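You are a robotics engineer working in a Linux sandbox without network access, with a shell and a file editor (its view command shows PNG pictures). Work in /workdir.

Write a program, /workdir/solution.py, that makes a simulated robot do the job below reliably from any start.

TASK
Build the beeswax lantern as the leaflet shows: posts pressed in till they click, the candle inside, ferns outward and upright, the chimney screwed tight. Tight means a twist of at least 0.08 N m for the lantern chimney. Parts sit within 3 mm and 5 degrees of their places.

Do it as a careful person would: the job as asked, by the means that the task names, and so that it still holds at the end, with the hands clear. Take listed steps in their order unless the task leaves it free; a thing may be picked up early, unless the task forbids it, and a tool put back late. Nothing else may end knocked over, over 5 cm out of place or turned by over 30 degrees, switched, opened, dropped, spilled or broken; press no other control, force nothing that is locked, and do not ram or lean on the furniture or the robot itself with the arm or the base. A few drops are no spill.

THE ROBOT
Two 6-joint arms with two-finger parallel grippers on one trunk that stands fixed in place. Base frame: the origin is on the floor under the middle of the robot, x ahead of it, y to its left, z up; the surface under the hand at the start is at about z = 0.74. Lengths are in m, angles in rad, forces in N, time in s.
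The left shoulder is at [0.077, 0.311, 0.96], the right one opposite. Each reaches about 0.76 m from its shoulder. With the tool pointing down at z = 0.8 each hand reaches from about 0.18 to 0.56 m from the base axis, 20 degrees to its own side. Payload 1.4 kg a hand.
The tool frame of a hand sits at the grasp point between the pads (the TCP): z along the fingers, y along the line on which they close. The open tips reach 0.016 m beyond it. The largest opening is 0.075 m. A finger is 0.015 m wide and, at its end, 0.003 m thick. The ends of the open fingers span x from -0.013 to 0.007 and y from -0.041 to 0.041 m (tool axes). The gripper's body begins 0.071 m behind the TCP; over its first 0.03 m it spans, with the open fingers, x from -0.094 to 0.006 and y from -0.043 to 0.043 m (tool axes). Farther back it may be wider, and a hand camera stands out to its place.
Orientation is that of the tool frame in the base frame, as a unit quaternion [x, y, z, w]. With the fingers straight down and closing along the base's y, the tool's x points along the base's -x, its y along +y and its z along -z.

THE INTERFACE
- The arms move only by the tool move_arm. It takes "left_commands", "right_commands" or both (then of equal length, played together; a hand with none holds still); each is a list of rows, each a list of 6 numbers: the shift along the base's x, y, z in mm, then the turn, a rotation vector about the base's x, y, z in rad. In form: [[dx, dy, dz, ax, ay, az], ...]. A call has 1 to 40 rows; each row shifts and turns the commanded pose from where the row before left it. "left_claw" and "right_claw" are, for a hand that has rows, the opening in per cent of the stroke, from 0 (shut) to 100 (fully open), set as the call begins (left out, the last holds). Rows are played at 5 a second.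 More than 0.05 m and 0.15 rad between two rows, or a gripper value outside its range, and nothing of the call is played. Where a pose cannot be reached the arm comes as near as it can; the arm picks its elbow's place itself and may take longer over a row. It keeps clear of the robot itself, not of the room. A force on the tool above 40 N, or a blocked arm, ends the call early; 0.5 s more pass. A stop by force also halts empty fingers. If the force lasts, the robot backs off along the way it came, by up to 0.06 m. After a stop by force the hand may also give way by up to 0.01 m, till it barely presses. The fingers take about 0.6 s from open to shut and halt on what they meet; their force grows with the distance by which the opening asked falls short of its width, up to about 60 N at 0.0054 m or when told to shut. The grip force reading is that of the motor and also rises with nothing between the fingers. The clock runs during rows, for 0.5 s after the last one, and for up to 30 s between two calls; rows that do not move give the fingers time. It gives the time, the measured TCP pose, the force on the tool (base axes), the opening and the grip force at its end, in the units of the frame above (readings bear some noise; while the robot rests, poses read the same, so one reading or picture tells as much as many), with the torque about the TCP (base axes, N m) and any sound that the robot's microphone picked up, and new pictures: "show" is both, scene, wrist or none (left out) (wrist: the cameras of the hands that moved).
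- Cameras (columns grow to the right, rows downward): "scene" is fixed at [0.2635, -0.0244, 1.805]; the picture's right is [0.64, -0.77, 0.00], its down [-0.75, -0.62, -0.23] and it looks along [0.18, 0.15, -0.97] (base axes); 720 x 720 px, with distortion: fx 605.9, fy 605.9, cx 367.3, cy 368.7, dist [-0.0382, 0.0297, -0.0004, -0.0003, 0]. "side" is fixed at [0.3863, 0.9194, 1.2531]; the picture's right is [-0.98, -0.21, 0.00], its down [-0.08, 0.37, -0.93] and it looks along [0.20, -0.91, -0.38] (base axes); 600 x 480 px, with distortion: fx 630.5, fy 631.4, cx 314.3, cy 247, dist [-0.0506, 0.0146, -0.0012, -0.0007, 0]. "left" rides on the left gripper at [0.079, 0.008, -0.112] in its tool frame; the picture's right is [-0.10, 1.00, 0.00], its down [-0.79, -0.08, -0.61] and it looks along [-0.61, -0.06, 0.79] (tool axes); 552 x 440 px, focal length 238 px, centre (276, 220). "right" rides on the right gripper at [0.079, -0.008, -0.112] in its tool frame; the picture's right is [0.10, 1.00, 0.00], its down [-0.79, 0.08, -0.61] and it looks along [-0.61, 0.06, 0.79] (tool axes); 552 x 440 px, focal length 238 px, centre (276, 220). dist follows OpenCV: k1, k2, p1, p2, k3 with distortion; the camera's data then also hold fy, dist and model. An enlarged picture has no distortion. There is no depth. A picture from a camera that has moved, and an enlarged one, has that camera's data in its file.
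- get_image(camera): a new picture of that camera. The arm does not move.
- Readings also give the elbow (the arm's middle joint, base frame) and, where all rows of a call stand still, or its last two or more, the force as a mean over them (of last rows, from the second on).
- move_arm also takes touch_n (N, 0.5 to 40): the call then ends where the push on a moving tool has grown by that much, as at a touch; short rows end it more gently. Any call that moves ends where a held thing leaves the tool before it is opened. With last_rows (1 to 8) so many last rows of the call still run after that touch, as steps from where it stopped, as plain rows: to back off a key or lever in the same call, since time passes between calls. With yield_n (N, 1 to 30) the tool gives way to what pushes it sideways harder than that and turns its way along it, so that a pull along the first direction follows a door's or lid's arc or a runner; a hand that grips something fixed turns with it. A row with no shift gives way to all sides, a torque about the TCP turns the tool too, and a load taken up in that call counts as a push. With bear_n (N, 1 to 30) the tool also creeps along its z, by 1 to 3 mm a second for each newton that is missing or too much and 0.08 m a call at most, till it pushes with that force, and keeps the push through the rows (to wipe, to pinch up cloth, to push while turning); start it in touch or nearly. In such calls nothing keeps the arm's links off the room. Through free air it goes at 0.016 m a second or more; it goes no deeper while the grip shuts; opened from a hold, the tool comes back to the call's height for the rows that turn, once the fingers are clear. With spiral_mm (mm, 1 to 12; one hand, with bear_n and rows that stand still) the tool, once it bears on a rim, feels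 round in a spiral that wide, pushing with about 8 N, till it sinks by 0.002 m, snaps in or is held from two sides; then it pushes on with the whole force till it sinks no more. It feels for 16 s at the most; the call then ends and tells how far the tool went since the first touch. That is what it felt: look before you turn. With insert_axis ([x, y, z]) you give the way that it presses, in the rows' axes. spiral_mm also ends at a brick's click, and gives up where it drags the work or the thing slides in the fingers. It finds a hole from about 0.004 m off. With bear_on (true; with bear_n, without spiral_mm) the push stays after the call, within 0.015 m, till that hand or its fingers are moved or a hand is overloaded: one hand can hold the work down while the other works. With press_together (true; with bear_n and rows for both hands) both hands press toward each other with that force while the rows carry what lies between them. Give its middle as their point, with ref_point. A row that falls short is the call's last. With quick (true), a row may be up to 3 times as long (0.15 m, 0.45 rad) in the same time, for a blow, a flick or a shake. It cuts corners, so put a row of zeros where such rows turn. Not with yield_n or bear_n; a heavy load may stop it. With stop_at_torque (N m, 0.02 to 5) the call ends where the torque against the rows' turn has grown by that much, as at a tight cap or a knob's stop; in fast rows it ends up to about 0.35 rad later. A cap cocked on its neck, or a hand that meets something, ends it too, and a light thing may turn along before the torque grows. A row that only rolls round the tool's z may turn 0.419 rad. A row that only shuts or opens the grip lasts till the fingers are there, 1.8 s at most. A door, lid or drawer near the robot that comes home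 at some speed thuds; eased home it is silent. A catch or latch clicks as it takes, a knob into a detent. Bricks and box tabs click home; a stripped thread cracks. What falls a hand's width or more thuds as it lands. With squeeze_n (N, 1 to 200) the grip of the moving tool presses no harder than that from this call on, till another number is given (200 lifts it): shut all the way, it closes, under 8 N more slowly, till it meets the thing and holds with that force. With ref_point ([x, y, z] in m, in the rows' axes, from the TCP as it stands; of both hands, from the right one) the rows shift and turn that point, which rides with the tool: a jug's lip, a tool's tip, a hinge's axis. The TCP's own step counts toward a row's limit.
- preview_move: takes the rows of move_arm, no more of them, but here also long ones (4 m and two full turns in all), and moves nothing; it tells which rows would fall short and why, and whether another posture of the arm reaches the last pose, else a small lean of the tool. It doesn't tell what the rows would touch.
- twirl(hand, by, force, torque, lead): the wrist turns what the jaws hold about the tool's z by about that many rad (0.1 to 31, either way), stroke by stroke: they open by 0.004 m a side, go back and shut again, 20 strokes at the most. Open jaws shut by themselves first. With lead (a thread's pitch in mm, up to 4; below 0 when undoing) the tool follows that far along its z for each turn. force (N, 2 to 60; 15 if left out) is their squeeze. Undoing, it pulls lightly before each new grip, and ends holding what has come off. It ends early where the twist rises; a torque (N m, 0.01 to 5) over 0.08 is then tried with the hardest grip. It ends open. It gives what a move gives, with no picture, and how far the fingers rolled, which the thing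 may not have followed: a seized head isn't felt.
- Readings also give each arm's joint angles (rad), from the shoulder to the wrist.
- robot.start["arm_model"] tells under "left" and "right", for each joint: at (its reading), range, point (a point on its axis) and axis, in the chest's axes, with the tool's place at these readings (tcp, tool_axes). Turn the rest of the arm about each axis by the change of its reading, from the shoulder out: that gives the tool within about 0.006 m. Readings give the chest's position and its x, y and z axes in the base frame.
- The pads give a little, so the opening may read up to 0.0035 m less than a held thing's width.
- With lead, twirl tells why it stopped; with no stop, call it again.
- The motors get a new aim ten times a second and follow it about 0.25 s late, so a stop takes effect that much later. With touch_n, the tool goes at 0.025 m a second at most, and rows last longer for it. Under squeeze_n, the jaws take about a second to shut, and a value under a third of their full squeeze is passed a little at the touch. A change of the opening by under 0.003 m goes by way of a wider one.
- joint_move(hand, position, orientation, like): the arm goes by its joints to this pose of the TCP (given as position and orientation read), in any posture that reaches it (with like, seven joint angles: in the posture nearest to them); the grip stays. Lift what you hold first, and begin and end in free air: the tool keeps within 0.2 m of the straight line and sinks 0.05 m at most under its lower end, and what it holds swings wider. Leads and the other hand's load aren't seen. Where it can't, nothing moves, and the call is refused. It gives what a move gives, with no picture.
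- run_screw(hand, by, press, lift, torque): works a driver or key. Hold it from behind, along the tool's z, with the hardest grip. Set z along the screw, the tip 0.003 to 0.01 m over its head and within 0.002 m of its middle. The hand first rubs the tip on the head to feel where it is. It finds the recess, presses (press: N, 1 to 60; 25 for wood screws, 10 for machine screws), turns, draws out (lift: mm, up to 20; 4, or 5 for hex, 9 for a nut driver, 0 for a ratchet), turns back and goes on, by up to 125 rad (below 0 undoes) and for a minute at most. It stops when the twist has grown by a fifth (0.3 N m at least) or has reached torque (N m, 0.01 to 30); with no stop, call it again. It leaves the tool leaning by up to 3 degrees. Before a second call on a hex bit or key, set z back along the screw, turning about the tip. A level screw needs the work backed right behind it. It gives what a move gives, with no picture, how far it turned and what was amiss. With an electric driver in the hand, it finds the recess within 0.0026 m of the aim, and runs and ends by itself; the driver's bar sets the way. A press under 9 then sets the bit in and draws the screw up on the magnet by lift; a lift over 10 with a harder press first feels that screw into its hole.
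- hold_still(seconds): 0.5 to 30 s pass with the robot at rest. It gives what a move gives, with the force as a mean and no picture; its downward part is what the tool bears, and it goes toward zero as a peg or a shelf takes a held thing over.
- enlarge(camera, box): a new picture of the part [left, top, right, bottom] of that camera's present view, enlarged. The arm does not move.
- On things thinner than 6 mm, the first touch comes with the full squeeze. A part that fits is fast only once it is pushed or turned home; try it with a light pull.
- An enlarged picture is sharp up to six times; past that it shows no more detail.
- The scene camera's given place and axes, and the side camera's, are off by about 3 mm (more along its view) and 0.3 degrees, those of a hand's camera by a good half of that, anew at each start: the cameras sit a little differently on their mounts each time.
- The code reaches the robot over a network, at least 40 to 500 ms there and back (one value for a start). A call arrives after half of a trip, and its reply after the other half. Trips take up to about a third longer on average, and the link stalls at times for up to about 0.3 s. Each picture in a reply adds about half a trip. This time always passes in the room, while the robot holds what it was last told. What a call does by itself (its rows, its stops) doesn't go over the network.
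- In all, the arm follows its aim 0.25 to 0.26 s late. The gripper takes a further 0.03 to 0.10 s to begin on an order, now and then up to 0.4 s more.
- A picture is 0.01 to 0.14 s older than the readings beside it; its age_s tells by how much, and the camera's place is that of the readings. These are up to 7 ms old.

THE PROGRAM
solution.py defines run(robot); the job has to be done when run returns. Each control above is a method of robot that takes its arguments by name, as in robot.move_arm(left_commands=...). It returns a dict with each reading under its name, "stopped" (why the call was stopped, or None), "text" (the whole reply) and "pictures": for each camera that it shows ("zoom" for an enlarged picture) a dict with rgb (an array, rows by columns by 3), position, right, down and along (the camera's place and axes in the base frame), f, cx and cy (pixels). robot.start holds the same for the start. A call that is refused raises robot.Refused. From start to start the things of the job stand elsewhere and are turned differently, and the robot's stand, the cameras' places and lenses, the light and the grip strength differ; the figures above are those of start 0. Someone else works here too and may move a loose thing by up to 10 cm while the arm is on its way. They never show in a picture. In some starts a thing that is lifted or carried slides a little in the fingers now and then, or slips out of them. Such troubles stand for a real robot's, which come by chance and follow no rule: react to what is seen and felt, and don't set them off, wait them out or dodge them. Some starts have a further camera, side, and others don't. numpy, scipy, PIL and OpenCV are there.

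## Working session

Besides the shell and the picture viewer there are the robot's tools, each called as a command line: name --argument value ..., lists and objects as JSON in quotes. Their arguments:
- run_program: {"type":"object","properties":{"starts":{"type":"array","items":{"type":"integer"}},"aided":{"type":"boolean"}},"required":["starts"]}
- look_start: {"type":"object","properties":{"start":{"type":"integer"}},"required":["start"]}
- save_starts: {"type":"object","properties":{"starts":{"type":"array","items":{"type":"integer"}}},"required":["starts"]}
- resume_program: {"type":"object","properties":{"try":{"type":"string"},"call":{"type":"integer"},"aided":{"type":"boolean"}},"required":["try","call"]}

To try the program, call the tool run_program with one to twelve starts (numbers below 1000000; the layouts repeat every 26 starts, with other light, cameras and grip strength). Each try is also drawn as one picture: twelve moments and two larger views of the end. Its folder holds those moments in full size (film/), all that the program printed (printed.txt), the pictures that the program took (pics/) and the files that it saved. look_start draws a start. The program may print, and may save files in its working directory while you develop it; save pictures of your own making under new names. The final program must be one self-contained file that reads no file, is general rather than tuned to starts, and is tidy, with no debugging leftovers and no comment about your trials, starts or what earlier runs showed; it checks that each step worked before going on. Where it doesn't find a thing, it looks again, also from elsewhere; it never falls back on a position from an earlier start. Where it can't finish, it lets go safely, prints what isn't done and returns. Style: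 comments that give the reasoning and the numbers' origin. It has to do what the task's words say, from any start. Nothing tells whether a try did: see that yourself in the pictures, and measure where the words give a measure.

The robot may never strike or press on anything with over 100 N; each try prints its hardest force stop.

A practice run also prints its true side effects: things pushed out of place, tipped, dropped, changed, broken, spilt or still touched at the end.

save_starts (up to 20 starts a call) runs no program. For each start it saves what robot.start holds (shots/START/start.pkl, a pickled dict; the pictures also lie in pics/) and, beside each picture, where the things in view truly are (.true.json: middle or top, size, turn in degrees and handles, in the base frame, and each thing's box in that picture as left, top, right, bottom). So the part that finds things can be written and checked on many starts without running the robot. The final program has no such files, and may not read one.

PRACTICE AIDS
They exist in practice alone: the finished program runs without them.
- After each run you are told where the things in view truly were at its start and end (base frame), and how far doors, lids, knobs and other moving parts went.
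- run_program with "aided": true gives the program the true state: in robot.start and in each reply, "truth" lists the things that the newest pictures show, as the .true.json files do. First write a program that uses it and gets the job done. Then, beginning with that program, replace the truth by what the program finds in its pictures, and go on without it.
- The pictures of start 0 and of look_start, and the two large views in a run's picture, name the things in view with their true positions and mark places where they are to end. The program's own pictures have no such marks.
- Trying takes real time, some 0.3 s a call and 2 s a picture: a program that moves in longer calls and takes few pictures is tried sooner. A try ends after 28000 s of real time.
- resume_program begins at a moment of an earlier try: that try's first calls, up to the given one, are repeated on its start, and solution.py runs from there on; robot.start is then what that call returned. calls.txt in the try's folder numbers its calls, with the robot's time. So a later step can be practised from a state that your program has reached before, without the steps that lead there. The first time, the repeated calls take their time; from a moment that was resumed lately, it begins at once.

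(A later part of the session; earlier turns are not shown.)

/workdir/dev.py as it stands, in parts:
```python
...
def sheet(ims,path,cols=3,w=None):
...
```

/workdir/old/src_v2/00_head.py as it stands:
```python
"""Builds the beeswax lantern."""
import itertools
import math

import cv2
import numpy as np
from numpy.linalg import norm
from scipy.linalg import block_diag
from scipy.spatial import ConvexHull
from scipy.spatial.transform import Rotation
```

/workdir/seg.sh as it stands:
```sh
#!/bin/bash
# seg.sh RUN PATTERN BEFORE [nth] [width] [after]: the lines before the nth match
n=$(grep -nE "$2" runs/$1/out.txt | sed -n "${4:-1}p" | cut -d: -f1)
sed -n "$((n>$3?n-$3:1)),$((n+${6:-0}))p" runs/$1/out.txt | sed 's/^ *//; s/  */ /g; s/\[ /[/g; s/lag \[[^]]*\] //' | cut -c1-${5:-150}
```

```bash
cd /workdir && grep -E "(MATCH|FIND) base" runs/030_start160/out.txt | sed 's/^ *//' | paste -sd'|' | cut -c1-600; ./seg.sh 030_start160 "do not get round" 22 1 150 0;  ./seg.sh 030_start160 "> drag\(pane" 0 2 150 34 | tail -26; ./seg.sh 030_start163 "moved in the fingers" 9 1 200 0
```

```text
FIND base 0.87 [598  -9 740] -96|MATCH base 0.33 [559 -10 746] -98|FIND base 0.9 [579 -13 746] -98|MATCH base 0.34 [518 -14 744] -100|FIND base 0.9 [551 -19 745] -100|MATCH base 0.39 [495 -19 747] -102|FIND base 0.88 [520 -25 747] -102|MATCH base 0.41 [326 -35 752] -95|FIND base 0.8 [341 -37 752] -95|MATCH base 0.81 [314 -43 751] -91|MATCH base 0.82 [314 -43 751] -91|MATCH base 0.66 [314 -42 751] -91|MATCH base 0.64 [313 -43 750] -92|MATCH base 0.59 [313 -43 750] -92|MATCH base 0.62 [313 -43 750] -92|MATCH base 0.6 [313 -43 750] -92
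#868 l [167.1 528.7 1018.6] F [-0.3 -1.7 -1.8] w 0.0749 0.0 
> travel(right,[488 -307 831]) #868
#869 r claw 0.023 [487.8 -306.3 831.2] F [0.2 0.6 0.6] w 0.0225 0.1 
> look(right,pane holder) #869
fit 262 locate pane holder 0.91/157 pane 0.91/110 | hand [-0.5, -0.2, 0.1, 0.6, -0.5, 0.5] pane holder [-0.7, 0.3, 0.0, 0.6, 0.1, 2.9] pane [0.0, 0.2,
#872 r [488.4 -306.6 791.7] F [0.1 -0.2 1.6] w 0.0225 0.0 
> look(right,pane holder) #872
fit 263 locate pane holder 0.87/155 pane 0.92/72 | hand [-0.3, -0.2, -0.2, -0.0, 0.6, 0.3] pane holder [-0.6, 0.4, -0.1, 0.3, -0.8, 0.9] pane [0.1, 0.
#875 r [487.9 -306.1 783.8] F [0.4 -0.9 5.4] w 0.0224 0.1 
#876 r [485.9 -305.9 787.6] F [0. 0.2 -0.6] w 0.0225 0.0 
steer True 1 [0.3 0.6 0.2 -4.9 10.6 -1.1]
#878 r [491.2 -305.3 783.9] F [-1.3 -1.1 4.4] w 0.0225 0.1 
#879 r [487.7 -304.5 788.9] F [2.3 -2.1 -1.4] w 0.0225 0.0 
steer True 1 [-0.1 -0.3 -0.9 7.5 -4.5 -2.3]
#881 r [487.5 -305.5 784. ] F [-0.5 -0.5 4.1] w 0.0225 0.1 
#882 r [484.1 -305.2 786.6] F [0.6 0. -0.8] w 0.0225 0.1 
steer True 1 [0.1 -0.2 0.1 -6.1 5. -1.8]
#884 r [491.1 -304.7 783.5] F [-1.3 -0.9 5.5] w 0.0225 0.1 
#885 r [488.9 -304.3 788.5] F [1.9 0. -2.7] w 0.0225 0.1 
steer True 2 [0.7 -0.6 0.4 9.5 3.1 -6.1]
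#888 r [487.3 -306. 783.8] F [-0.9 1.5 4.3] w 0.0225 0.0 
#889 r [482.3 -306. 787. ] F [1.3 -0.9 -1.8] w 0.0225 0.0 
!! TROUBLE the fingers do not get round the pane holder
#899 r [488.9 -305.4 776.2] F [0.3 0.2 0.9] w 0.0225 0.0 
#900 r [489.2 -305.3 776.1] F [1.2 -0.7 0.2] w 0.0225 0.1 
> pinch(right,pane holder,grip(tilt -0)) #900
#901 r claw 0.000 [489.5 -305. 776.6] F [-3. 0.3 0.3] w 0.0168 49.8 
#902 r [426.9 -304.6 777.2] F [2.3 0.3 2.3] w 0.0168 50.3 
> let_go(right,grip(tilt -0)) #902
#903 r [427.9 -304.7 777.1] F [1.1 0.1 -0.2] w 0.0168 50.4 
#904 r claw 0.023 [425.6 -304.4 777.4] F [-1. 0.6 0.5] w 0.0227 0.0 
#905 r [424.2 -304.3 795. ] F [0.2 1. -1.7] w 0.0227 0.1 
> withdraw(right) #905
#906 r [422.9 -304.3 812.7] F [1. 0.4 -0.8] w 0.0227 0.2 
> look(right,pane holder) #906
fit 266 locate pane holder 0.89/153 pane 0.86/86 | hand [-0.1, 0.0, 1.0, -0.5, 1.1, -0.1] pane holder [-0.6, -1.2, 0.4, -2.6, -1.6, 0.0] pane [-0.0, -
> mount(pane,.,0.11,(0.0006,0.0004,0.0012,0.025,0.014,0.006),(3)) #908
> fetch(pane,.,.,0.138) #908
> take(right,pane,grip(tilt 10)) #908
> reach_for(right,pane,grip(tilt 10)) #908
> travel(right,[556 -250 917]) #908
#910 r claw 0.020 [605.3 -244. 886.5] F [1. 0.3 0.1] w 0.0195 0.1 
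> look(right,pane) #910
fit 267 locate pane holder 0.77/177 pane 0.88/178 | hand [-0.8, 0.5, 1.2, 5.2, 0.3, -0.2] pane holder [2.0, 0.9, 0.4, -6.0, 1.7, -8.0] pane [-0.6, -1.
#913 r [550.4 -247.9 876.3] F [3.7 1.5 0.3] w 0.0195 0.0 
> look(right,pane) #913
fit 268 locate pane holder 0.87/168 pane 0.85/212 | hand [0.6, 0.0, 0.9, 1.6, 1.8, -0.1] pane holder [-1.0, 0.1, 0.4, -1.3, 1.8, 3.9] pane [0.0, -0.5,
steer True 5 [0.3 -0.7 -0.5 13.5 3.3 -4.5]
#921 r [551.9 -248.4 840.8] F [3.8 -0.4 1.4] w 0.0195 0.0 
> vantage(left,[313 -52 890],.,.,.,0.75) #553
> travel(left,[184 53 983]) #553
#554 l claw 0.075 [186. 54. 985.3] F [0.2 -0.5 0.9] w 0.0743 0.1 
= True
> sight(right,.,0.003) #554
fit 175 locate base 0.00/0 roof 0.87/406 candle 0.00/0 post 0.81/129 pane 0.00/0 | hand [1.1, -0.6, 0.7, 2.0, 1.4, 0.6] base [-0.8, 0.4, 0.1, -0.6, -0.2, 4.7]
fit 176 locate base 0.75/41 roof 0.90/180 candle 0.00/0 post 0.79/36 pane 0.00/0 | hand [-0.2, 0.2, 0.4, 0.9, 0.8, -0.5] base [0.4, 0.1, 0.0, -0.3, 0.8, -3.5]
fit 177 locate chimney 0.65/92 | chimney [1.4, -0.7, -0.1, 1.7, -41.0, -0.0]
fit 178 locate chimney 0.37/157 | chimney [10.9, -0.0, 0.5, -1.4, -24.1, 0.0]
!! TROUBLE the chimney has moved in the fingers
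```

```bash
cd /workdir && grep -E "locate chimney|refine.*chimney" runs/030_start163/out.txt runs/030_start160/out.txt | sed 's/.*out.txt: *//' | sed 's/base [0-9./]* //; s/candle [0-9./]* //; s/post [0-9./]* //;s/pane [0-9./]* //' | cut -c1-130; python3 - <<'EOF'
from dev import sheet
sheet(['runs/030_start163/fit178.jpg'],'v/a.jpg',1,1500)
EOF
```

```text
fit 169 locate chimney 0.69/162 | hand [0.0, 0.1, 0.4, -0.7, 1.6, 0.1] chimney [-0.1, -1.5, 0.0, -0.3, -0.6, -0.0]
fit 170 locate chimney 0.70/162 | hand [0.0, 0.1, 0.4, -0.7, 1.6, 0.1] chimney [-0.1, -1.5, 0.0, -0.3, -0.6, -0.1]
fit 171 locate chimney 0.70/164 | hand [0.0, 0.0, 0.3, -0.3, 1.2, 0.1] chimney [-0.0, -1.5, 0.1, -0.6, -1.8, 14.3]
fit 172 locate chimney 0.63/162 | hand [0.0, 0.0, 0.1, -0.4, 0.2, 0.1] chimney [0.1, -0.1, 0.0, -0.4, -0.2, -0.0]
fit 173 locate chimney 0.63/162 | hand [0.0, 0.0, 0.1, -0.4, 0.3, 0.1] chimney [0.1, -0.1, 0.0, -0.4, -0.2, -0.0]
fit 174 locate chimney 0.64/162 | hand [0.0, 0.0, 0.1, -0.2, 1.9, 0.0] chimney [0.1, -0.1, 0.0, -0.5, -3.6, 2.2]
fit 177 locate chimney 0.65/92 | chimney [1.4, -0.7, -0.1, 1.7, -41.0, -0.0]
fit 178 locate chimney 0.37/157 | chimney [10.9, -0.0, 0.5, -1.4, -24.1, 0.0]
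fit 181 locate chimney 0.65/92 | chimney [1.5, -0.7, -0.1, 1.7, -40.6, -0.0]
fit 182 locate chimney 0.55/188 | chimney [0.1, 0.1, -0.1, 2.1, 1.1, -0.0]
fit 183 refine roof 0.87/593 chimney 0.57/188 | chimney [1.1, -0.8, 0.1, 2.5, -35.2, -0.0] base [-0.8, 0.9, 0.0, -0.5, 0.2, 2.9] h
fit 186 locate chimney 0.50/144 | chimney [-5.4, 0.6, -8.1, 3.2, 43.6, 0.0]
fit 187 locate chimney 0.82/191 | chimney [4.3, -0.5, 8.6, 0.2, -6.9, -0.1]
fit 188 refine roof 0.87/537 chimney 0.81/191 | chimney [-0.9, -0.0, 0.5, 0.6, 36.9, -0.0] base [-0.1, 0.0, 0.1, 0.1, 0.3, 0.9] ha
fit 296 locate chimney 0.78/164 | hand [0.4, 0.1, 2.8, -0.6, -1.4, 0.2] chimney [-0.9, -1.5, 0.2, -0.2, 0.8, 0.1]
fit 297 locate chimney 0.76/164 | hand [0.2, 0.5, 1.0, 0.0, -1.0, -0.0] chimney [0.1, -1.0, 0.2, 0.2, 1.0, -0.3]
fit 300 locate chimney 0.83/111 | chimney [-0.6, -1.6, 1.4, -3.2, 3.4, -0.1]
fit 301 locate chimney 0.80/178 | chimney [0.2, -0.1, -0.0, -4.8, -4.6, -0.0]
fit 302 refine roof 0.82/544 chimney 0.85/180 | chimney [-0.6, -1.6, 1.5, -3.2, 3.5, -0.0] base [0.6, 0.4, 0.1, 2.2, -1.3, -4.8] h
fit 305 locate chimney 0.88/124 | chimney [0.1, -0.1, -0.2, -3.3, 0.9, 0.0]
fit 306 locate chimney 0.88/216 | chimney [-0.2, -0.1, 0.2, -5.8, 2.4, 0.0]
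fit 307 refine roof 0.80/508 chimney 0.89/216 | chimney [-0.0, -0.1, -0.1, -4.9, 2.9, 0.0] base [0.1, -0.2, 0.1, 0.4, 0.0, -0.4] h
```

View /workdir/v/a.jpg

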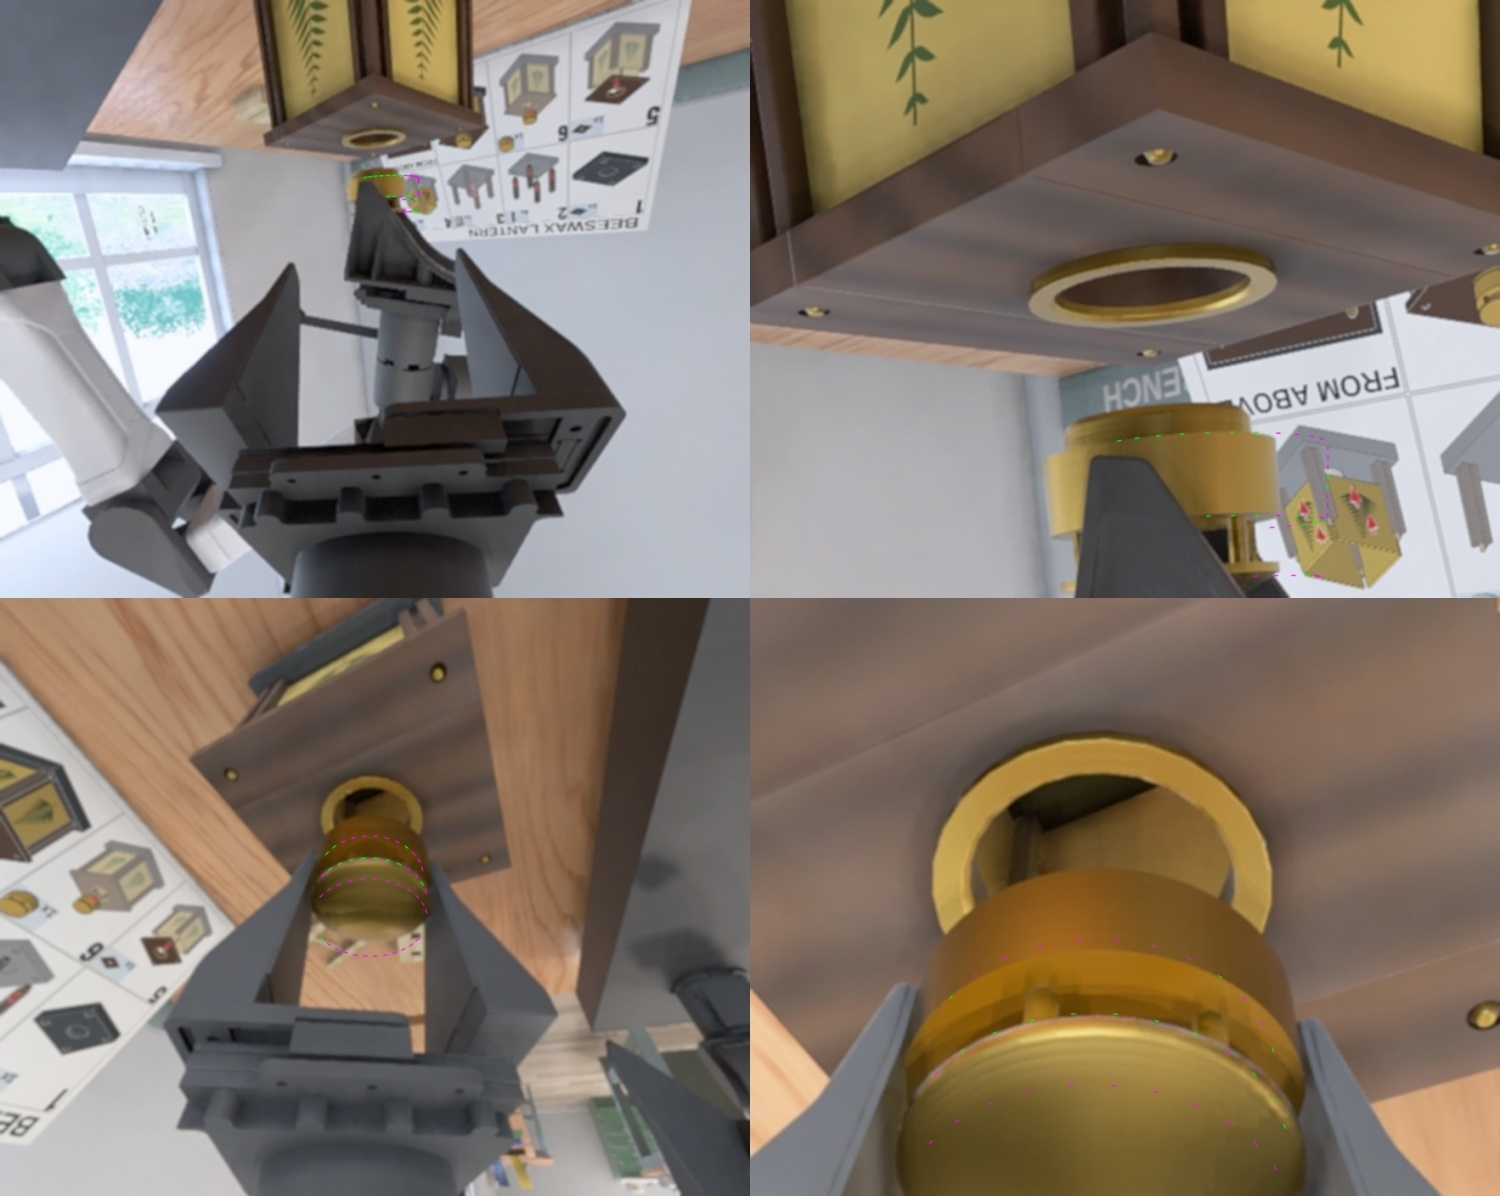

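```bash
cd /workdir && ls && wc -l src/*.py && cat build.sh
```

```text
__pycache__
aid.py
build.sh
dev.py
dims.py
ed.py
exp.py
jl.py
k0.py
kin.py
lib.py
old
peek.sh
pics
runs
s2.py
seg.sh
shots
solution.py
src
start0
sumry.py
sumry.txt
t1.py
t10.py
t11.py
t12.py
t13.py
t14.py
t15.py
t16.py
t17.py
t18.py
t19.py
t2.py
t20.py
t21.py
t22.py
t23.py
t24.py
t25.py
t26.py
t27.py
t28.py
t3.py
t4.py
t5.py
t6.py
t7.py
t8.py
t9.py
v
    13 src/00_head.py
   177 src/10_geometry.py
   127 src/20_shapes.py
   175 src/25_parts.py
   325 src/30_vision.py
   121 src/35_survey.py
   250 src/40_hand.py
   117 src/50_paths.py
   517 src/70_work.py
   322 src/80_job.py
  2144 total
#!/bin/bash
# build.sh [target]: joins src/*.py into one file
cat src/*.py | python3 -c "
import sys,re
s=sys.stdin.read()
s=re.sub(r'\n{4,}','\n\n\n',s).rstrip()+'\n'
open('${1:-solution.py}','w').write(s)"
python3 -m py_compile ${1:-solution.py} && wc ${1:-solution.py}
```

```bash
cd /workdir && cat src/00_head.py src/10_geometry.py src/20_shapes.py src/25_parts.py
```

```text
"""Builds the beeswax lantern."""
import contextlib
import itertools
import math

import cv2
import numpy as np
from numpy.linalg import norm
from scipy.linalg import block_diag
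from scipy.spatial import ConvexHull
from scipy.spatial.transform import Rotation


# ---------------------------------------------------------------------------
# Poses and the arms' kinematics
# ---------------------------------------------------------------------------
TABLE = 0.74
SIDE = {"left": 1.0, "right": -1.0}
OTHER = {"left": "right", "right": "left"}
DEG = np.pi / 180
UPRIGHT = np.array([0.0, 0.0, 1.0])
POINT_DOWN = np.diag([-1.0, 1.0, -1.0])     # the tool's axes with the fingers down

# Link lengths and joint ranges as robot.start["arm_model"] gives them.
UPPER_ARM = 0.264
FOREARM = np.hypot(0.245, 0.06)
FOREARM_BEND = np.arctan2(0.06, 0.245)
WRIST_DROP = 0.074
WRIST_TO_TCP = np.array([0.044, 0.0, 0.1663])
JOINT_LOW = np.array([-2.583, -1.536, 0.035, -1.536, 0.035, -2.059])
JOINT_HIGH = np.array([3.019, 2.059, 3.054, 1.536, 3.107, 2.059])


def rot_x(a):
    c, s = math.cos(a), math.sin(a)
    return np.array([[1, 0, 0], [0, c, -s], [0, s, c]])


def rot_y(a):
    c, s = math.cos(a), math.sin(a)
    return np.array([[c, 0, s], [0, 1, 0], [-s, 0, c]])


def rot_z(a):
    c, s = math.cos(a), math.sin(a)
    return np.array([[c, -s, 0], [s, c, 0], [0, 0, 1]])


def rotation(vector):
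    return cv2.Rodrigues(np.asarray(vector, float))[0]


def rotation_vector(R):
    return Rotation.from_matrix(R).as_rotvec()


def pose(R=None, p=(0, 0, 0)):
    T = np.eye(4)
    if R is not None:
        T[:3, :3] = R
    T[:3, 3] = p
    return T


def shift(x=0.0, y=0.0, z=0.0):
    return pose(None, (x, y, z))


def standing(x, y, yaw, z=TABLE):
    return pose(rot_z(yaw), (x, y, z))


def inverse(T):
    return pose(T[:3, :3].T, -T[:3, :3].T @ T[:3, 3])


def apply(T, points):
    return np.asarray(points) @ T[:3, :3].T + T[:3, 3]


def nudge(step):
    """The pose of a small step: three shifts, then a rotation vector."""
    return pose(rotation(step[3:]), step[:3])


def step_of(T):
    return np.concatenate([T[:3, 3], rotation_vector(T[:3, :3])])


def gap(A, B):
    """Distance and angle between two poses."""
    return norm(A[:3, 3] - B[:3, 3]), norm(rotation_vector(A[:3, :3].T @ B[:3, :3]))


def between(A, B, part):
    turn = rotation_vector(B[:3, :3] @ A[:3, :3].T)
    return pose(rotation(turn * part) @ A[:3, :3], A[:3, 3] + (B[:3, 3] - A[:3, 3]) * part)


def yaw_of(T):
    return math.atan2(T[1, 0] - T[0, 1], T[0, 0] + T[1, 1])


def lean_of(T):
    return math.acos(min(1.0, max(-1.0, T[2, 2])))


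def wrap(angle, period=2 * np.pi):
    return (angle + period / 2) % period - period / 2


def unit(v):
    return v / np.maximum(norm(v, axis=-1, keepdims=True), 1e-12)


def tool_axes(heading, tilt):
    """Fingers tilted from straight down toward `heading`; they close level."""
    return rot_z(heading) @ rot_y(-tilt) @ POINT_DOWN


def shoulder(hand):
    return np.array([0.06, 0.3 * SIDE[hand], 0.96])


def bearing(hand, point):
    d = np.asarray(point)[:2] - shoulder(hand)[:2]
    return math.atan2(d[1], d[0])


def chain(hand, q):
    """The tool's pose, and a point on and the direction of each joint's axis."""
    s = SIDE[hand]
    R1 = rot_z(-s * q[0])
    p2 = shoulder(hand) + R1[:, 0] * 0.02
    R2 = R1 @ rot_y(q[1])
    p3 = p2 + R2[:, 2] * UPPER_ARM
    R3 = R2 @ rot_y(q[2] - np.pi / 2)
    p4 = p3 + R3 @ (0.245, 0, 0.06)
    R4 = R3 @ rot_y(q[3] - np.pi / 2)
    p5 = p4 - R4[:, 2] * WRIST_DROP
    R5 = R4 @ rot_x(s * (q[4] - np.pi / 2))
    R = R5 @ rot_z(s * q[5]) @ POINT_DOWN
    points = np.array([shoulder(hand), p2, p3, p4, p5, p5])
    axes = np.array([-s * UPRIGHT, R1[:, 1], R1[:, 1], R1[:, 1], s * R4[:, 0], s * R5[:, 2]])
    return pose(R, p5 + R @ WRIST_TO_TCP), points, axes


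def forward(hand, q):
    return chain(hand, q)[0]


def jacobian(hand, q):
    """The TCP's shift and turn (base axes) for each joint's turn."""
    T, points, axes = chain(hand, q)
    return np.vstack([np.cross(axes, T[:3, 3] - points).T, axes.T])


def solve_joints(hand, T):
    """Joint angles (elbow up) for a tool pose, and the reach to spare in m."""
    s, R = SIDE[hand], T[:3, :3]
    w = T[:3, 3] - R @ WRIST_TO_TCP - shoulder(hand)
    swing = math.atan2(w[1], w[0])
    M = rot_z(-swing) @ R @ POINT_DOWN
    pitch = math.atan2(M[0, 2], M[2, 2])
    sway = -math.asin(min(1.0, max(-1.0, M[1, 2])))
    roll = math.atan2(M[1, 0], M[1, 1])
    r = math.hypot(w[0], w[1]) - 0.02 + WRIST_DROP * math.sin(pitch)
    z = w[2] + WRIST_DROP * math.cos(pitch)
    d = math.hypot(r, z)
    bend = math.acos(min(1.0, max(-1.0, (d * d - UPPER_ARM ** 2 - FOREARM ** 2) / (2 * UPPER_ARM * FOREARM))))
    q2 = math.atan2(r, z) - math.atan2(FOREARM * math.sin(bend), UPPER_ARM + FOREARM * math.cos(bend))
    q3 = bend + FOREARM_BEND
    q = np.array([-s * swing, q2, q3, pitch - q2 - q3 + np.pi, s * sway + np.pi / 2, s * roll])
    return q, UPPER_ARM + FOREARM - d


def within_range(q):
    """The nearest joint angles inside the ranges, with the elbow not quite straight."""
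    low = np.maximum(JOINT_LOW, (-np.inf, -np.inf, FOREARM_BEND + 0.1, -np.inf, -np.inf, -np.inf))
    return np.clip(q, low + 0.01, JOINT_HIGH - 0.01)


def ease_of(q, spare):
    """How far joint angles lie inside the arm's range, in rad; below 0 is out of reach.

    0.1 m of spare reach counts as 1 rad.
    """
    return min((q - JOINT_LOW).min(), (JOINT_HIGH - q).min(), spare * 10)


# ---------------------------------------------------------------------------
# Shapes: convex solids that hide things, and the edges that a picture shows
# ---------------------------------------------------------------------------
class Solid:
    """A convex body, as its corners and the planes round it."""

    def __init__(self, corners, planes=None):
        self.corners = np.asarray(corners, float)
        if planes is None:
            planes = np.unique(ConvexHull(self.corners).equations.round(6), axis=0)
        self.planes = planes
        self.middle = self.corners.mean(0)
        self.radius = norm(self.corners - self.middle, axis=1).max()

    def moved(self, T):
        normals = self.planes[:, :3] @ T[:3, :3].T
        return Solid(apply(T, self.corners), np.c_[normals, self.planes[:, 3] - normals @ T[:3, 3]])

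    def hides(self, eye, points, grow):
        """Whether the way from the eye to each point leads through the solid."""
        rays = points - eye
        length = norm(rays, axis=1)
        to_middle = self.middle - eye
        along = rays @ to_middle / length
        reach = self.radius + max(grow, 0) * 2
        near = (to_middle @ to_middle - along ** 2 < reach ** 2) & (along - reach < length)
        hidden = np.zeros(len(points), bool)
        if near.any():
            rate = rays[near] @ self.planes[:, :3].T
            rate[rate == 0] = 1e-12
            t = -(self.planes[:, :3] @ eye + self.planes[:, 3] - grow) / rate
            enter = np.where(rate < 0, t, 0).max(1)
            leave = np.where(rate > 0, t, 1).min(1)
            hidden[near] = enter < np.minimum(leave, 1)
        return hidden


def block(x, y, z):
    return Solid(list(itertools.product(x, y, z)))


def ring_points(radius, z, count, centre=(0, 0)):
    a = np.arange(count) * 2 * np.pi / count
    return np.c_[centre[0] + radius * np.cos(a), centre[1] + radius * np.sin(a), np.full(count, z)]


def drum(r0, z0, r1, z1, count=16):
    return Solid(np.vstack([ring_points(r0, z0, count), ring_points(r1, z1, count)]))


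class Shape:
    """Edges as points with their direction, round flanks, solids, and bounds to keep clear of."""

    def __init__(self):
        self.points = np.zeros((0, 3))
        self.tangents = np.zeros((0, 3))
        self.weights = np.zeros(0)
        self.flanks = []
        self.solids = []
        self.bounds = []

    def bound(self, x, y, z, T=np.eye(4)):
        ends = np.array([x, y, z], float)
        self.bounds.append((T @ shift(*ends.mean(1)), abs(ends[:, 1] - ends[:, 0]) / 2))
        return self

    def skin(self, spacing=0.012):
        """Points spread over the surfaces of the bounds."""
        points = []
        for T, half in self.bounds:
            grid = np.array(list(itertools.product(*[np.linspace(-h, h, math.ceil(2 * h / spacing) + 1) for h in half])))
            points.append(apply(T, grid[(abs(grid) >= half - 1e-9).any(1)]))
        return np.vstack(points)

    def _add(self, points, tangents, weight):
        self.points = np.vstack([self.points, points])
        self.tangents = np.vstack([self.tangents, np.broadcast_to(tangents, points.shape)])
        self.weights = np.append(self.weights, np.broadcast_to(weight, len(points)))

    def line(self, a, b, spacing, weight=1.0):
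        a, b = np.asarray(a, float), np.asarray(b, float)
        count = max(1, round(norm(b - a) / spacing))
        self._add(a + np.outer((np.arange(count) + 0.5) / count, b - a), unit(b - a), weight)

    def rectangle(self, x, y, z, spacing, weight=1.0):
        corners = [(x[0], y[0], z), (x[1], y[0], z), (x[1], y[1], z), (x[0], y[1], z)]
        for k in range(4):
            self.line(corners[k - 1], corners[k], spacing, weight)

    def circle(self, radius, z, count, centre=(0, 0), weight=1.0):
        spokes = ring_points(1, 0, count)
        self._add(ring_points(radius, z, count, centre), np.cross(UPRIGHT, spokes), weight)

    def box(self, x, y, z, spacing, foot=1.0):
        """A block with its edges; `foot` weighs those that a shadow may blur."""
        self.solids.append(block(x, y, z))
        self.rectangle(x, y, z[1], spacing)
        if foot:
            self.rectangle(x, y, z[0], spacing, foot)
        for cx, cy in itertools.product(x, y):
            self.line((cx, cy, z[0]), (cx, cy, z[1]), spacing)

    def flank(self, radius, z0, z1, count):
        """An upright cylinder's two outlines, which depend on the viewpoint."""
        self.flanks.append((np.eye(4), radius, z0 + (np.arange(count) + 0.5) / count * (z1 - z0)))

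    def include(self, other, T):
        self._add(apply(T, other.points), other.tangents @ T[:3, :3].T, other.weights)
        self.flanks += [(T @ F, radius, heights) for F, radius, heights in other.flanks]
        self.solids += [solid.moved(T) for solid in other.solids]
        self.bounds += [(T @ B, half) for B, half in other.bounds]
        return self

    def edges_from(self, eye):
        """Points, directions and weights of the edges, seen from `eye` (own axes)."""
        points, tangents, weights = [self.points], [self.tangents], [self.weights]
        for F, radius, heights in self.flanks:
            e = apply(inverse(F), eye)
            spread = math.acos(min(1.0, radius / max(math.hypot(e[0], e[1]), 1e-9)))
            for a in math.atan2(e[1], e[0]) + np.array([-spread, spread]):
                line = np.c_[np.full((len(heights), 2), (radius * math.cos(a), radius * math.sin(a))), heights]
                points.append(apply(F, line))
                tangents.append(np.tile(F[:3, 2], (len(heights), 1)))
                weights.append(np.ones(len(heights)))
        return np.vstack(points), np.vstack(tangents), np.concatenate(weights)


# The parts' sizes in m, measured in enlarged pictures. Each part's origin is
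# the middle of its underside, with z up.
CORNERS = [(1, 1), (-1, 1), (-1, -1), (1, -1)]
BASE_HALF, BASE_HEIGHT = 0.07, 0.026
SOCKET_AT = 0.052                   # sockets, pins and the roof's holes, from the middle
SOCKET_MOUTH, WELL_MOUTH, WELL_DEPTH = 0.0075, 0.0235, 0.006
POST_HALF, GROOVE_HALF, GROOVE_DEPTH = 0.0088, 0.0029, 0.005
TENON_HALF, TENON = 0.0058, 0.012
POST_TOP, PIN_TOP, PIN_RADIUS = 0.122, 0.132, 0.003
PANE_HALF, PANE_THICK, PANE_HEIGHT = 0.047, 0.0045, 0.108
ROOF_HALF, ROOF_THICK, RING_TOP = 0.066, 0.010, 0.013
RING_INNER, RING_OUTER = 0.0205, 0.027
CANDLE_RADIUS, CANDLE_HEIGHT = 0.022, 0.05
CHIMNEY_RADIUS, CHIMNEY_HEIGHT = 0.026, 0.044


def span(middle, half):
    return middle - half, middle + half


def base_shape():
    shape = Shape()
    shape.box(span(0, BASE_HALF), span(0, BASE_HALF), (0, BASE_HEIGHT), 0.005, foot=0.5)
    for sx, sy in CORNERS:
        x, y = sx * SOCKET_AT, sy * SOCKET_AT
        shape.rectangle(span(x, SOCKET_MOUTH), span(y, SOCKET_MOUTH), BASE_HEIGHT, 0.004)
    shape.circle(WELL_MOUTH, BASE_HEIGHT, 28, weight=0.5)
    return shape.bound(span(0, BASE_HALF), span(0, BASE_HALF), (0, BASE_HEIGHT))


def post_shape():
    shape = Shape()
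    for sx, sy in CORNERS:
        shape.box(sorted((sx * GROOVE_HALF, sx * POST_HALF)), sorted((sy * GROOVE_HALF, sy * POST_HALF)),
                  (TENON, POST_TOP), 0.008)
    core = span(0, POST_HALF - GROOVE_DEPTH)
    shape.solids.append(block(core, core, (TENON, POST_TOP)))
    shape.box(span(0, TENON_HALF), span(0, TENON_HALF), (0, TENON), 0.004)
    shape.flank(PIN_RADIUS, POST_TOP, PIN_TOP - 0.003, 3)
    shape.bound(span(0, PIN_RADIUS), span(0, PIN_RADIUS), (POST_TOP, PIN_TOP))
    return shape.bound(span(0, POST_HALF), span(0, POST_HALF), (0, POST_TOP))


def pane_shape():
    shape = Shape()
    shape.box(span(0, PANE_HALF), span(0, PANE_THICK / 2), (0, PANE_HEIGHT), 0.005)
    return shape.bound(span(0, PANE_HALF), span(0, PANE_THICK / 2), (0, PANE_HEIGHT))


def roof_shape():
    shape = Shape()
    shape.box(span(0, ROOF_HALF), span(0, ROOF_HALF), (0, ROOF_THICK), 0.005, foot=0.7)
    shape.circle(RING_OUTER, RING_TOP, 32)
    shape.circle(RING_INNER, ROOF_THICK + 0.001, 24, weight=0.5)
    for sx, sy in CORNERS:
        shape.circle(0.0033, ROOF_THICK, 8, (sx * SOCKET_AT, sy * SOCKET_AT))
    return shape.bound(span(0, ROOF_HALF), span(0, ROOF_HALF), (0, RING_TOP))


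def candle_shape():
    shape = Shape()
    shape.solids.append(drum(CANDLE_RADIUS, 0, CANDLE_RADIUS, CANDLE_HEIGHT, 24))
    shape.circle(CANDLE_RADIUS, 0, 32)
    shape.circle(CANDLE_RADIUS, CANDLE_HEIGHT, 32)
    shape.circle(0.0195, CANDLE_HEIGHT, 32, weight=0.5)
    shape.flank(CANDLE_RADIUS, 0, CANDLE_HEIGHT, 12)
    return shape.bound(span(0, CANDLE_RADIUS), span(0, CANDLE_RADIUS), (0, CANDLE_HEIGHT))


def chimney_shape():
    shape = Shape()
    shape.solids += [drum(CHIMNEY_RADIUS, 0.007, CHIMNEY_RADIUS, 0.023, 24), drum(0.025, 0.035, 0.001, CHIMNEY_HEIGHT, 24)]
    shape.circle(CHIMNEY_RADIUS, 0.007, 32)
    shape.circle(CHIMNEY_RADIUS, 0.023, 32)
    shape.circle(0.025, 0.035, 32)
    shape.flank(CHIMNEY_RADIUS, 0.007, 0.023, 8)
    return shape.bound(span(0, CHIMNEY_RADIUS), span(0, CHIMNEY_RADIUS), (0, CHIMNEY_HEIGHT))


def post_holder_shape():
    shape = Shape()
    shape.box(span(0, 0.095), span(0, 0.026), (0, 0.02), 0.006, foot=0.5)
    return shape.bound(span(0, 0.095), span(0, 0.026), (0, 0.02))


def pane_holder_shape():
    shape = Shape()
    shape.box(span(0, 0.04), span(0, 0.08), (0, 0.026), 0.006, foot=0.5)
    return shape.bound(span(0, 0.04), span(0, 0.08), (0, 0.026))


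def rest_shape():
    shape = Shape()
    for x in (-0.035, 0.035):
        shape.box(span(x, 0.006), span(0, 0.05), (0, 0.012), 0.006, foot=0)
    shape.box(span(0, 0.029), span(0, 0.006), (0, 0.012), 0.006, foot=0)
    return shape.bound(span(0, 0.041), span(0, 0.05), (0, 0.012))


def leaflet_shape():
    """A board that leans back by 36 degrees from its lower edge; its bounds have 0.01 m to spare."""
    shape, lean = Shape(), pose(rot_y(36 * DEG))
    extent = (-0.01, 0.04), span(0, 0.225), (0, 0.34)
    shape.solids.append(block((0, 0.002), span(0, 0.21), (0, 0.33)).moved(lean))
    return shape.bound(*extent, lean).bound((0.05, 0.2), span(0, 0.22), (0, 0.1))


def trunk_shape():
    """The robot's slab, the arms' pedestals and the pole, as the scene camera shows them."""
    shape = Shape()
    for extent in [((-0.15, 0.168), span(0, 0.425), (0.84, 0.89)), (span(-0.04, 0.04), span(0, 0.04), (0.89, 1.8)),
                   (span(0.06, 0.045), span(0.3, 0.045), (0.89, 1.0)), (span(0.06, 0.045), span(-0.3, 0.045), (0.89, 1.0))]:
        shape.bound(*extent)
        shape.solids.append(block(*extent))
    return shape


SHAPES = {"base": base_shape(), "post": post_shape(), "pane": pane_shape(), "roof": roof_shape(),
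          "candle": candle_shape(), "chimney": chimney_shape(), "post holder": post_holder_shape(),
          "pane holder": pane_holder_shape(), "roof rest": rest_shape(), "leaflet": leaflet_shape(),
          "trunk": trunk_shape()}


# A finger is a plate that widens toward the tool's -x and thickens outward
# from its tip to the gripper's body: z, its two edges in x, and its thickness,
# as an enlarged picture of the hand shows them.
FINGER_LEVELS = np.array([(-0.072, -0.092, 0.008, 0.025), (-0.062, -0.092, 0.008, 0.025),
                          (-0.040, -0.052, 0.007, 0.016), (-0.012, -0.030, 0.005, 0.007),
                          (0.016, -0.009, 0.003, 0.003)])
FINGER_TIP = 0.016
FULL_OPENING = 0.075


def finger_solids(side):
    slices = [[(x, side * y, z) for x in (x0, x1) for y in (0, thick)] for z, x0, x1, thick in FINGER_LEVELS]
    return [Solid(a + b) for a, b in zip(slices, slices[1:])]


def finger_skin():
    points = []
    for z in np.linspace(-0.066, FINGER_TIP, 11):
        x0, x1, thick = (np.interp(z, FINGER_LEVELS[:, 0], column) for column in FINGER_LEVELS.T[1:])
        points += [(x, y, z) for x in np.linspace(x0, x1, math.ceil((x1 - x0) / 0.012) + 1) for y in (0, thick)]
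    return np.array(points)


def palm_shape():
    """The gripper's body, the wrist behind it and the camera on its rod."""
    shape = Shape()
    for x, y, z in [((-0.094, 0.008), (-0.044, 0.044), (-0.098, -0.071)),
                    ((-0.092, -0.014), (-0.031, 0.031), (-0.2, -0.098)),
                    ((-0.014, 0.07), (-0.01, 0.01), (-0.14, -0.12))]:
        shape.bound(x, y, z)
    shape.solids = [block(*(B[:3, 3, None] + np.outer(half, (-1, 1)))) for B, half in shape.bounds[:2]]
    return shape.bound(span(0, 0.013), span(0, 0.021), (-0.024, 0.002), pose(rot_y(-38 * DEG), (0.079, 0, -0.112)))


FINGERS = {side: finger_solids(side) for side in (1, -1)}
FINGER_SKIN = finger_skin()
PALM = palm_shape()
PALM_SKIN = PALM.skin(0.016)


def gripper_shape(opening):
    shape = Shape().include(PALM, np.eye(4))
    shape.solids += [s.moved(shift(y=side * opening / 2)) for side in FINGERS for s in FINGERS[side]]
    shape.bound((-0.094, 0.008), span(0, opening / 2 + 0.025), (-0.071, -0.03))
    return shape.bound((-0.045, 0.008), span(0, opening / 2 + 0.012), (-0.03, FINGER_TIP))


def gripper_skin(opening):
    finger = FINGER_SKIN + (0, opening / 2, 0)
    return np.vstack([PALM_SKIN, finger, finger * (1, -1, 1)])
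```

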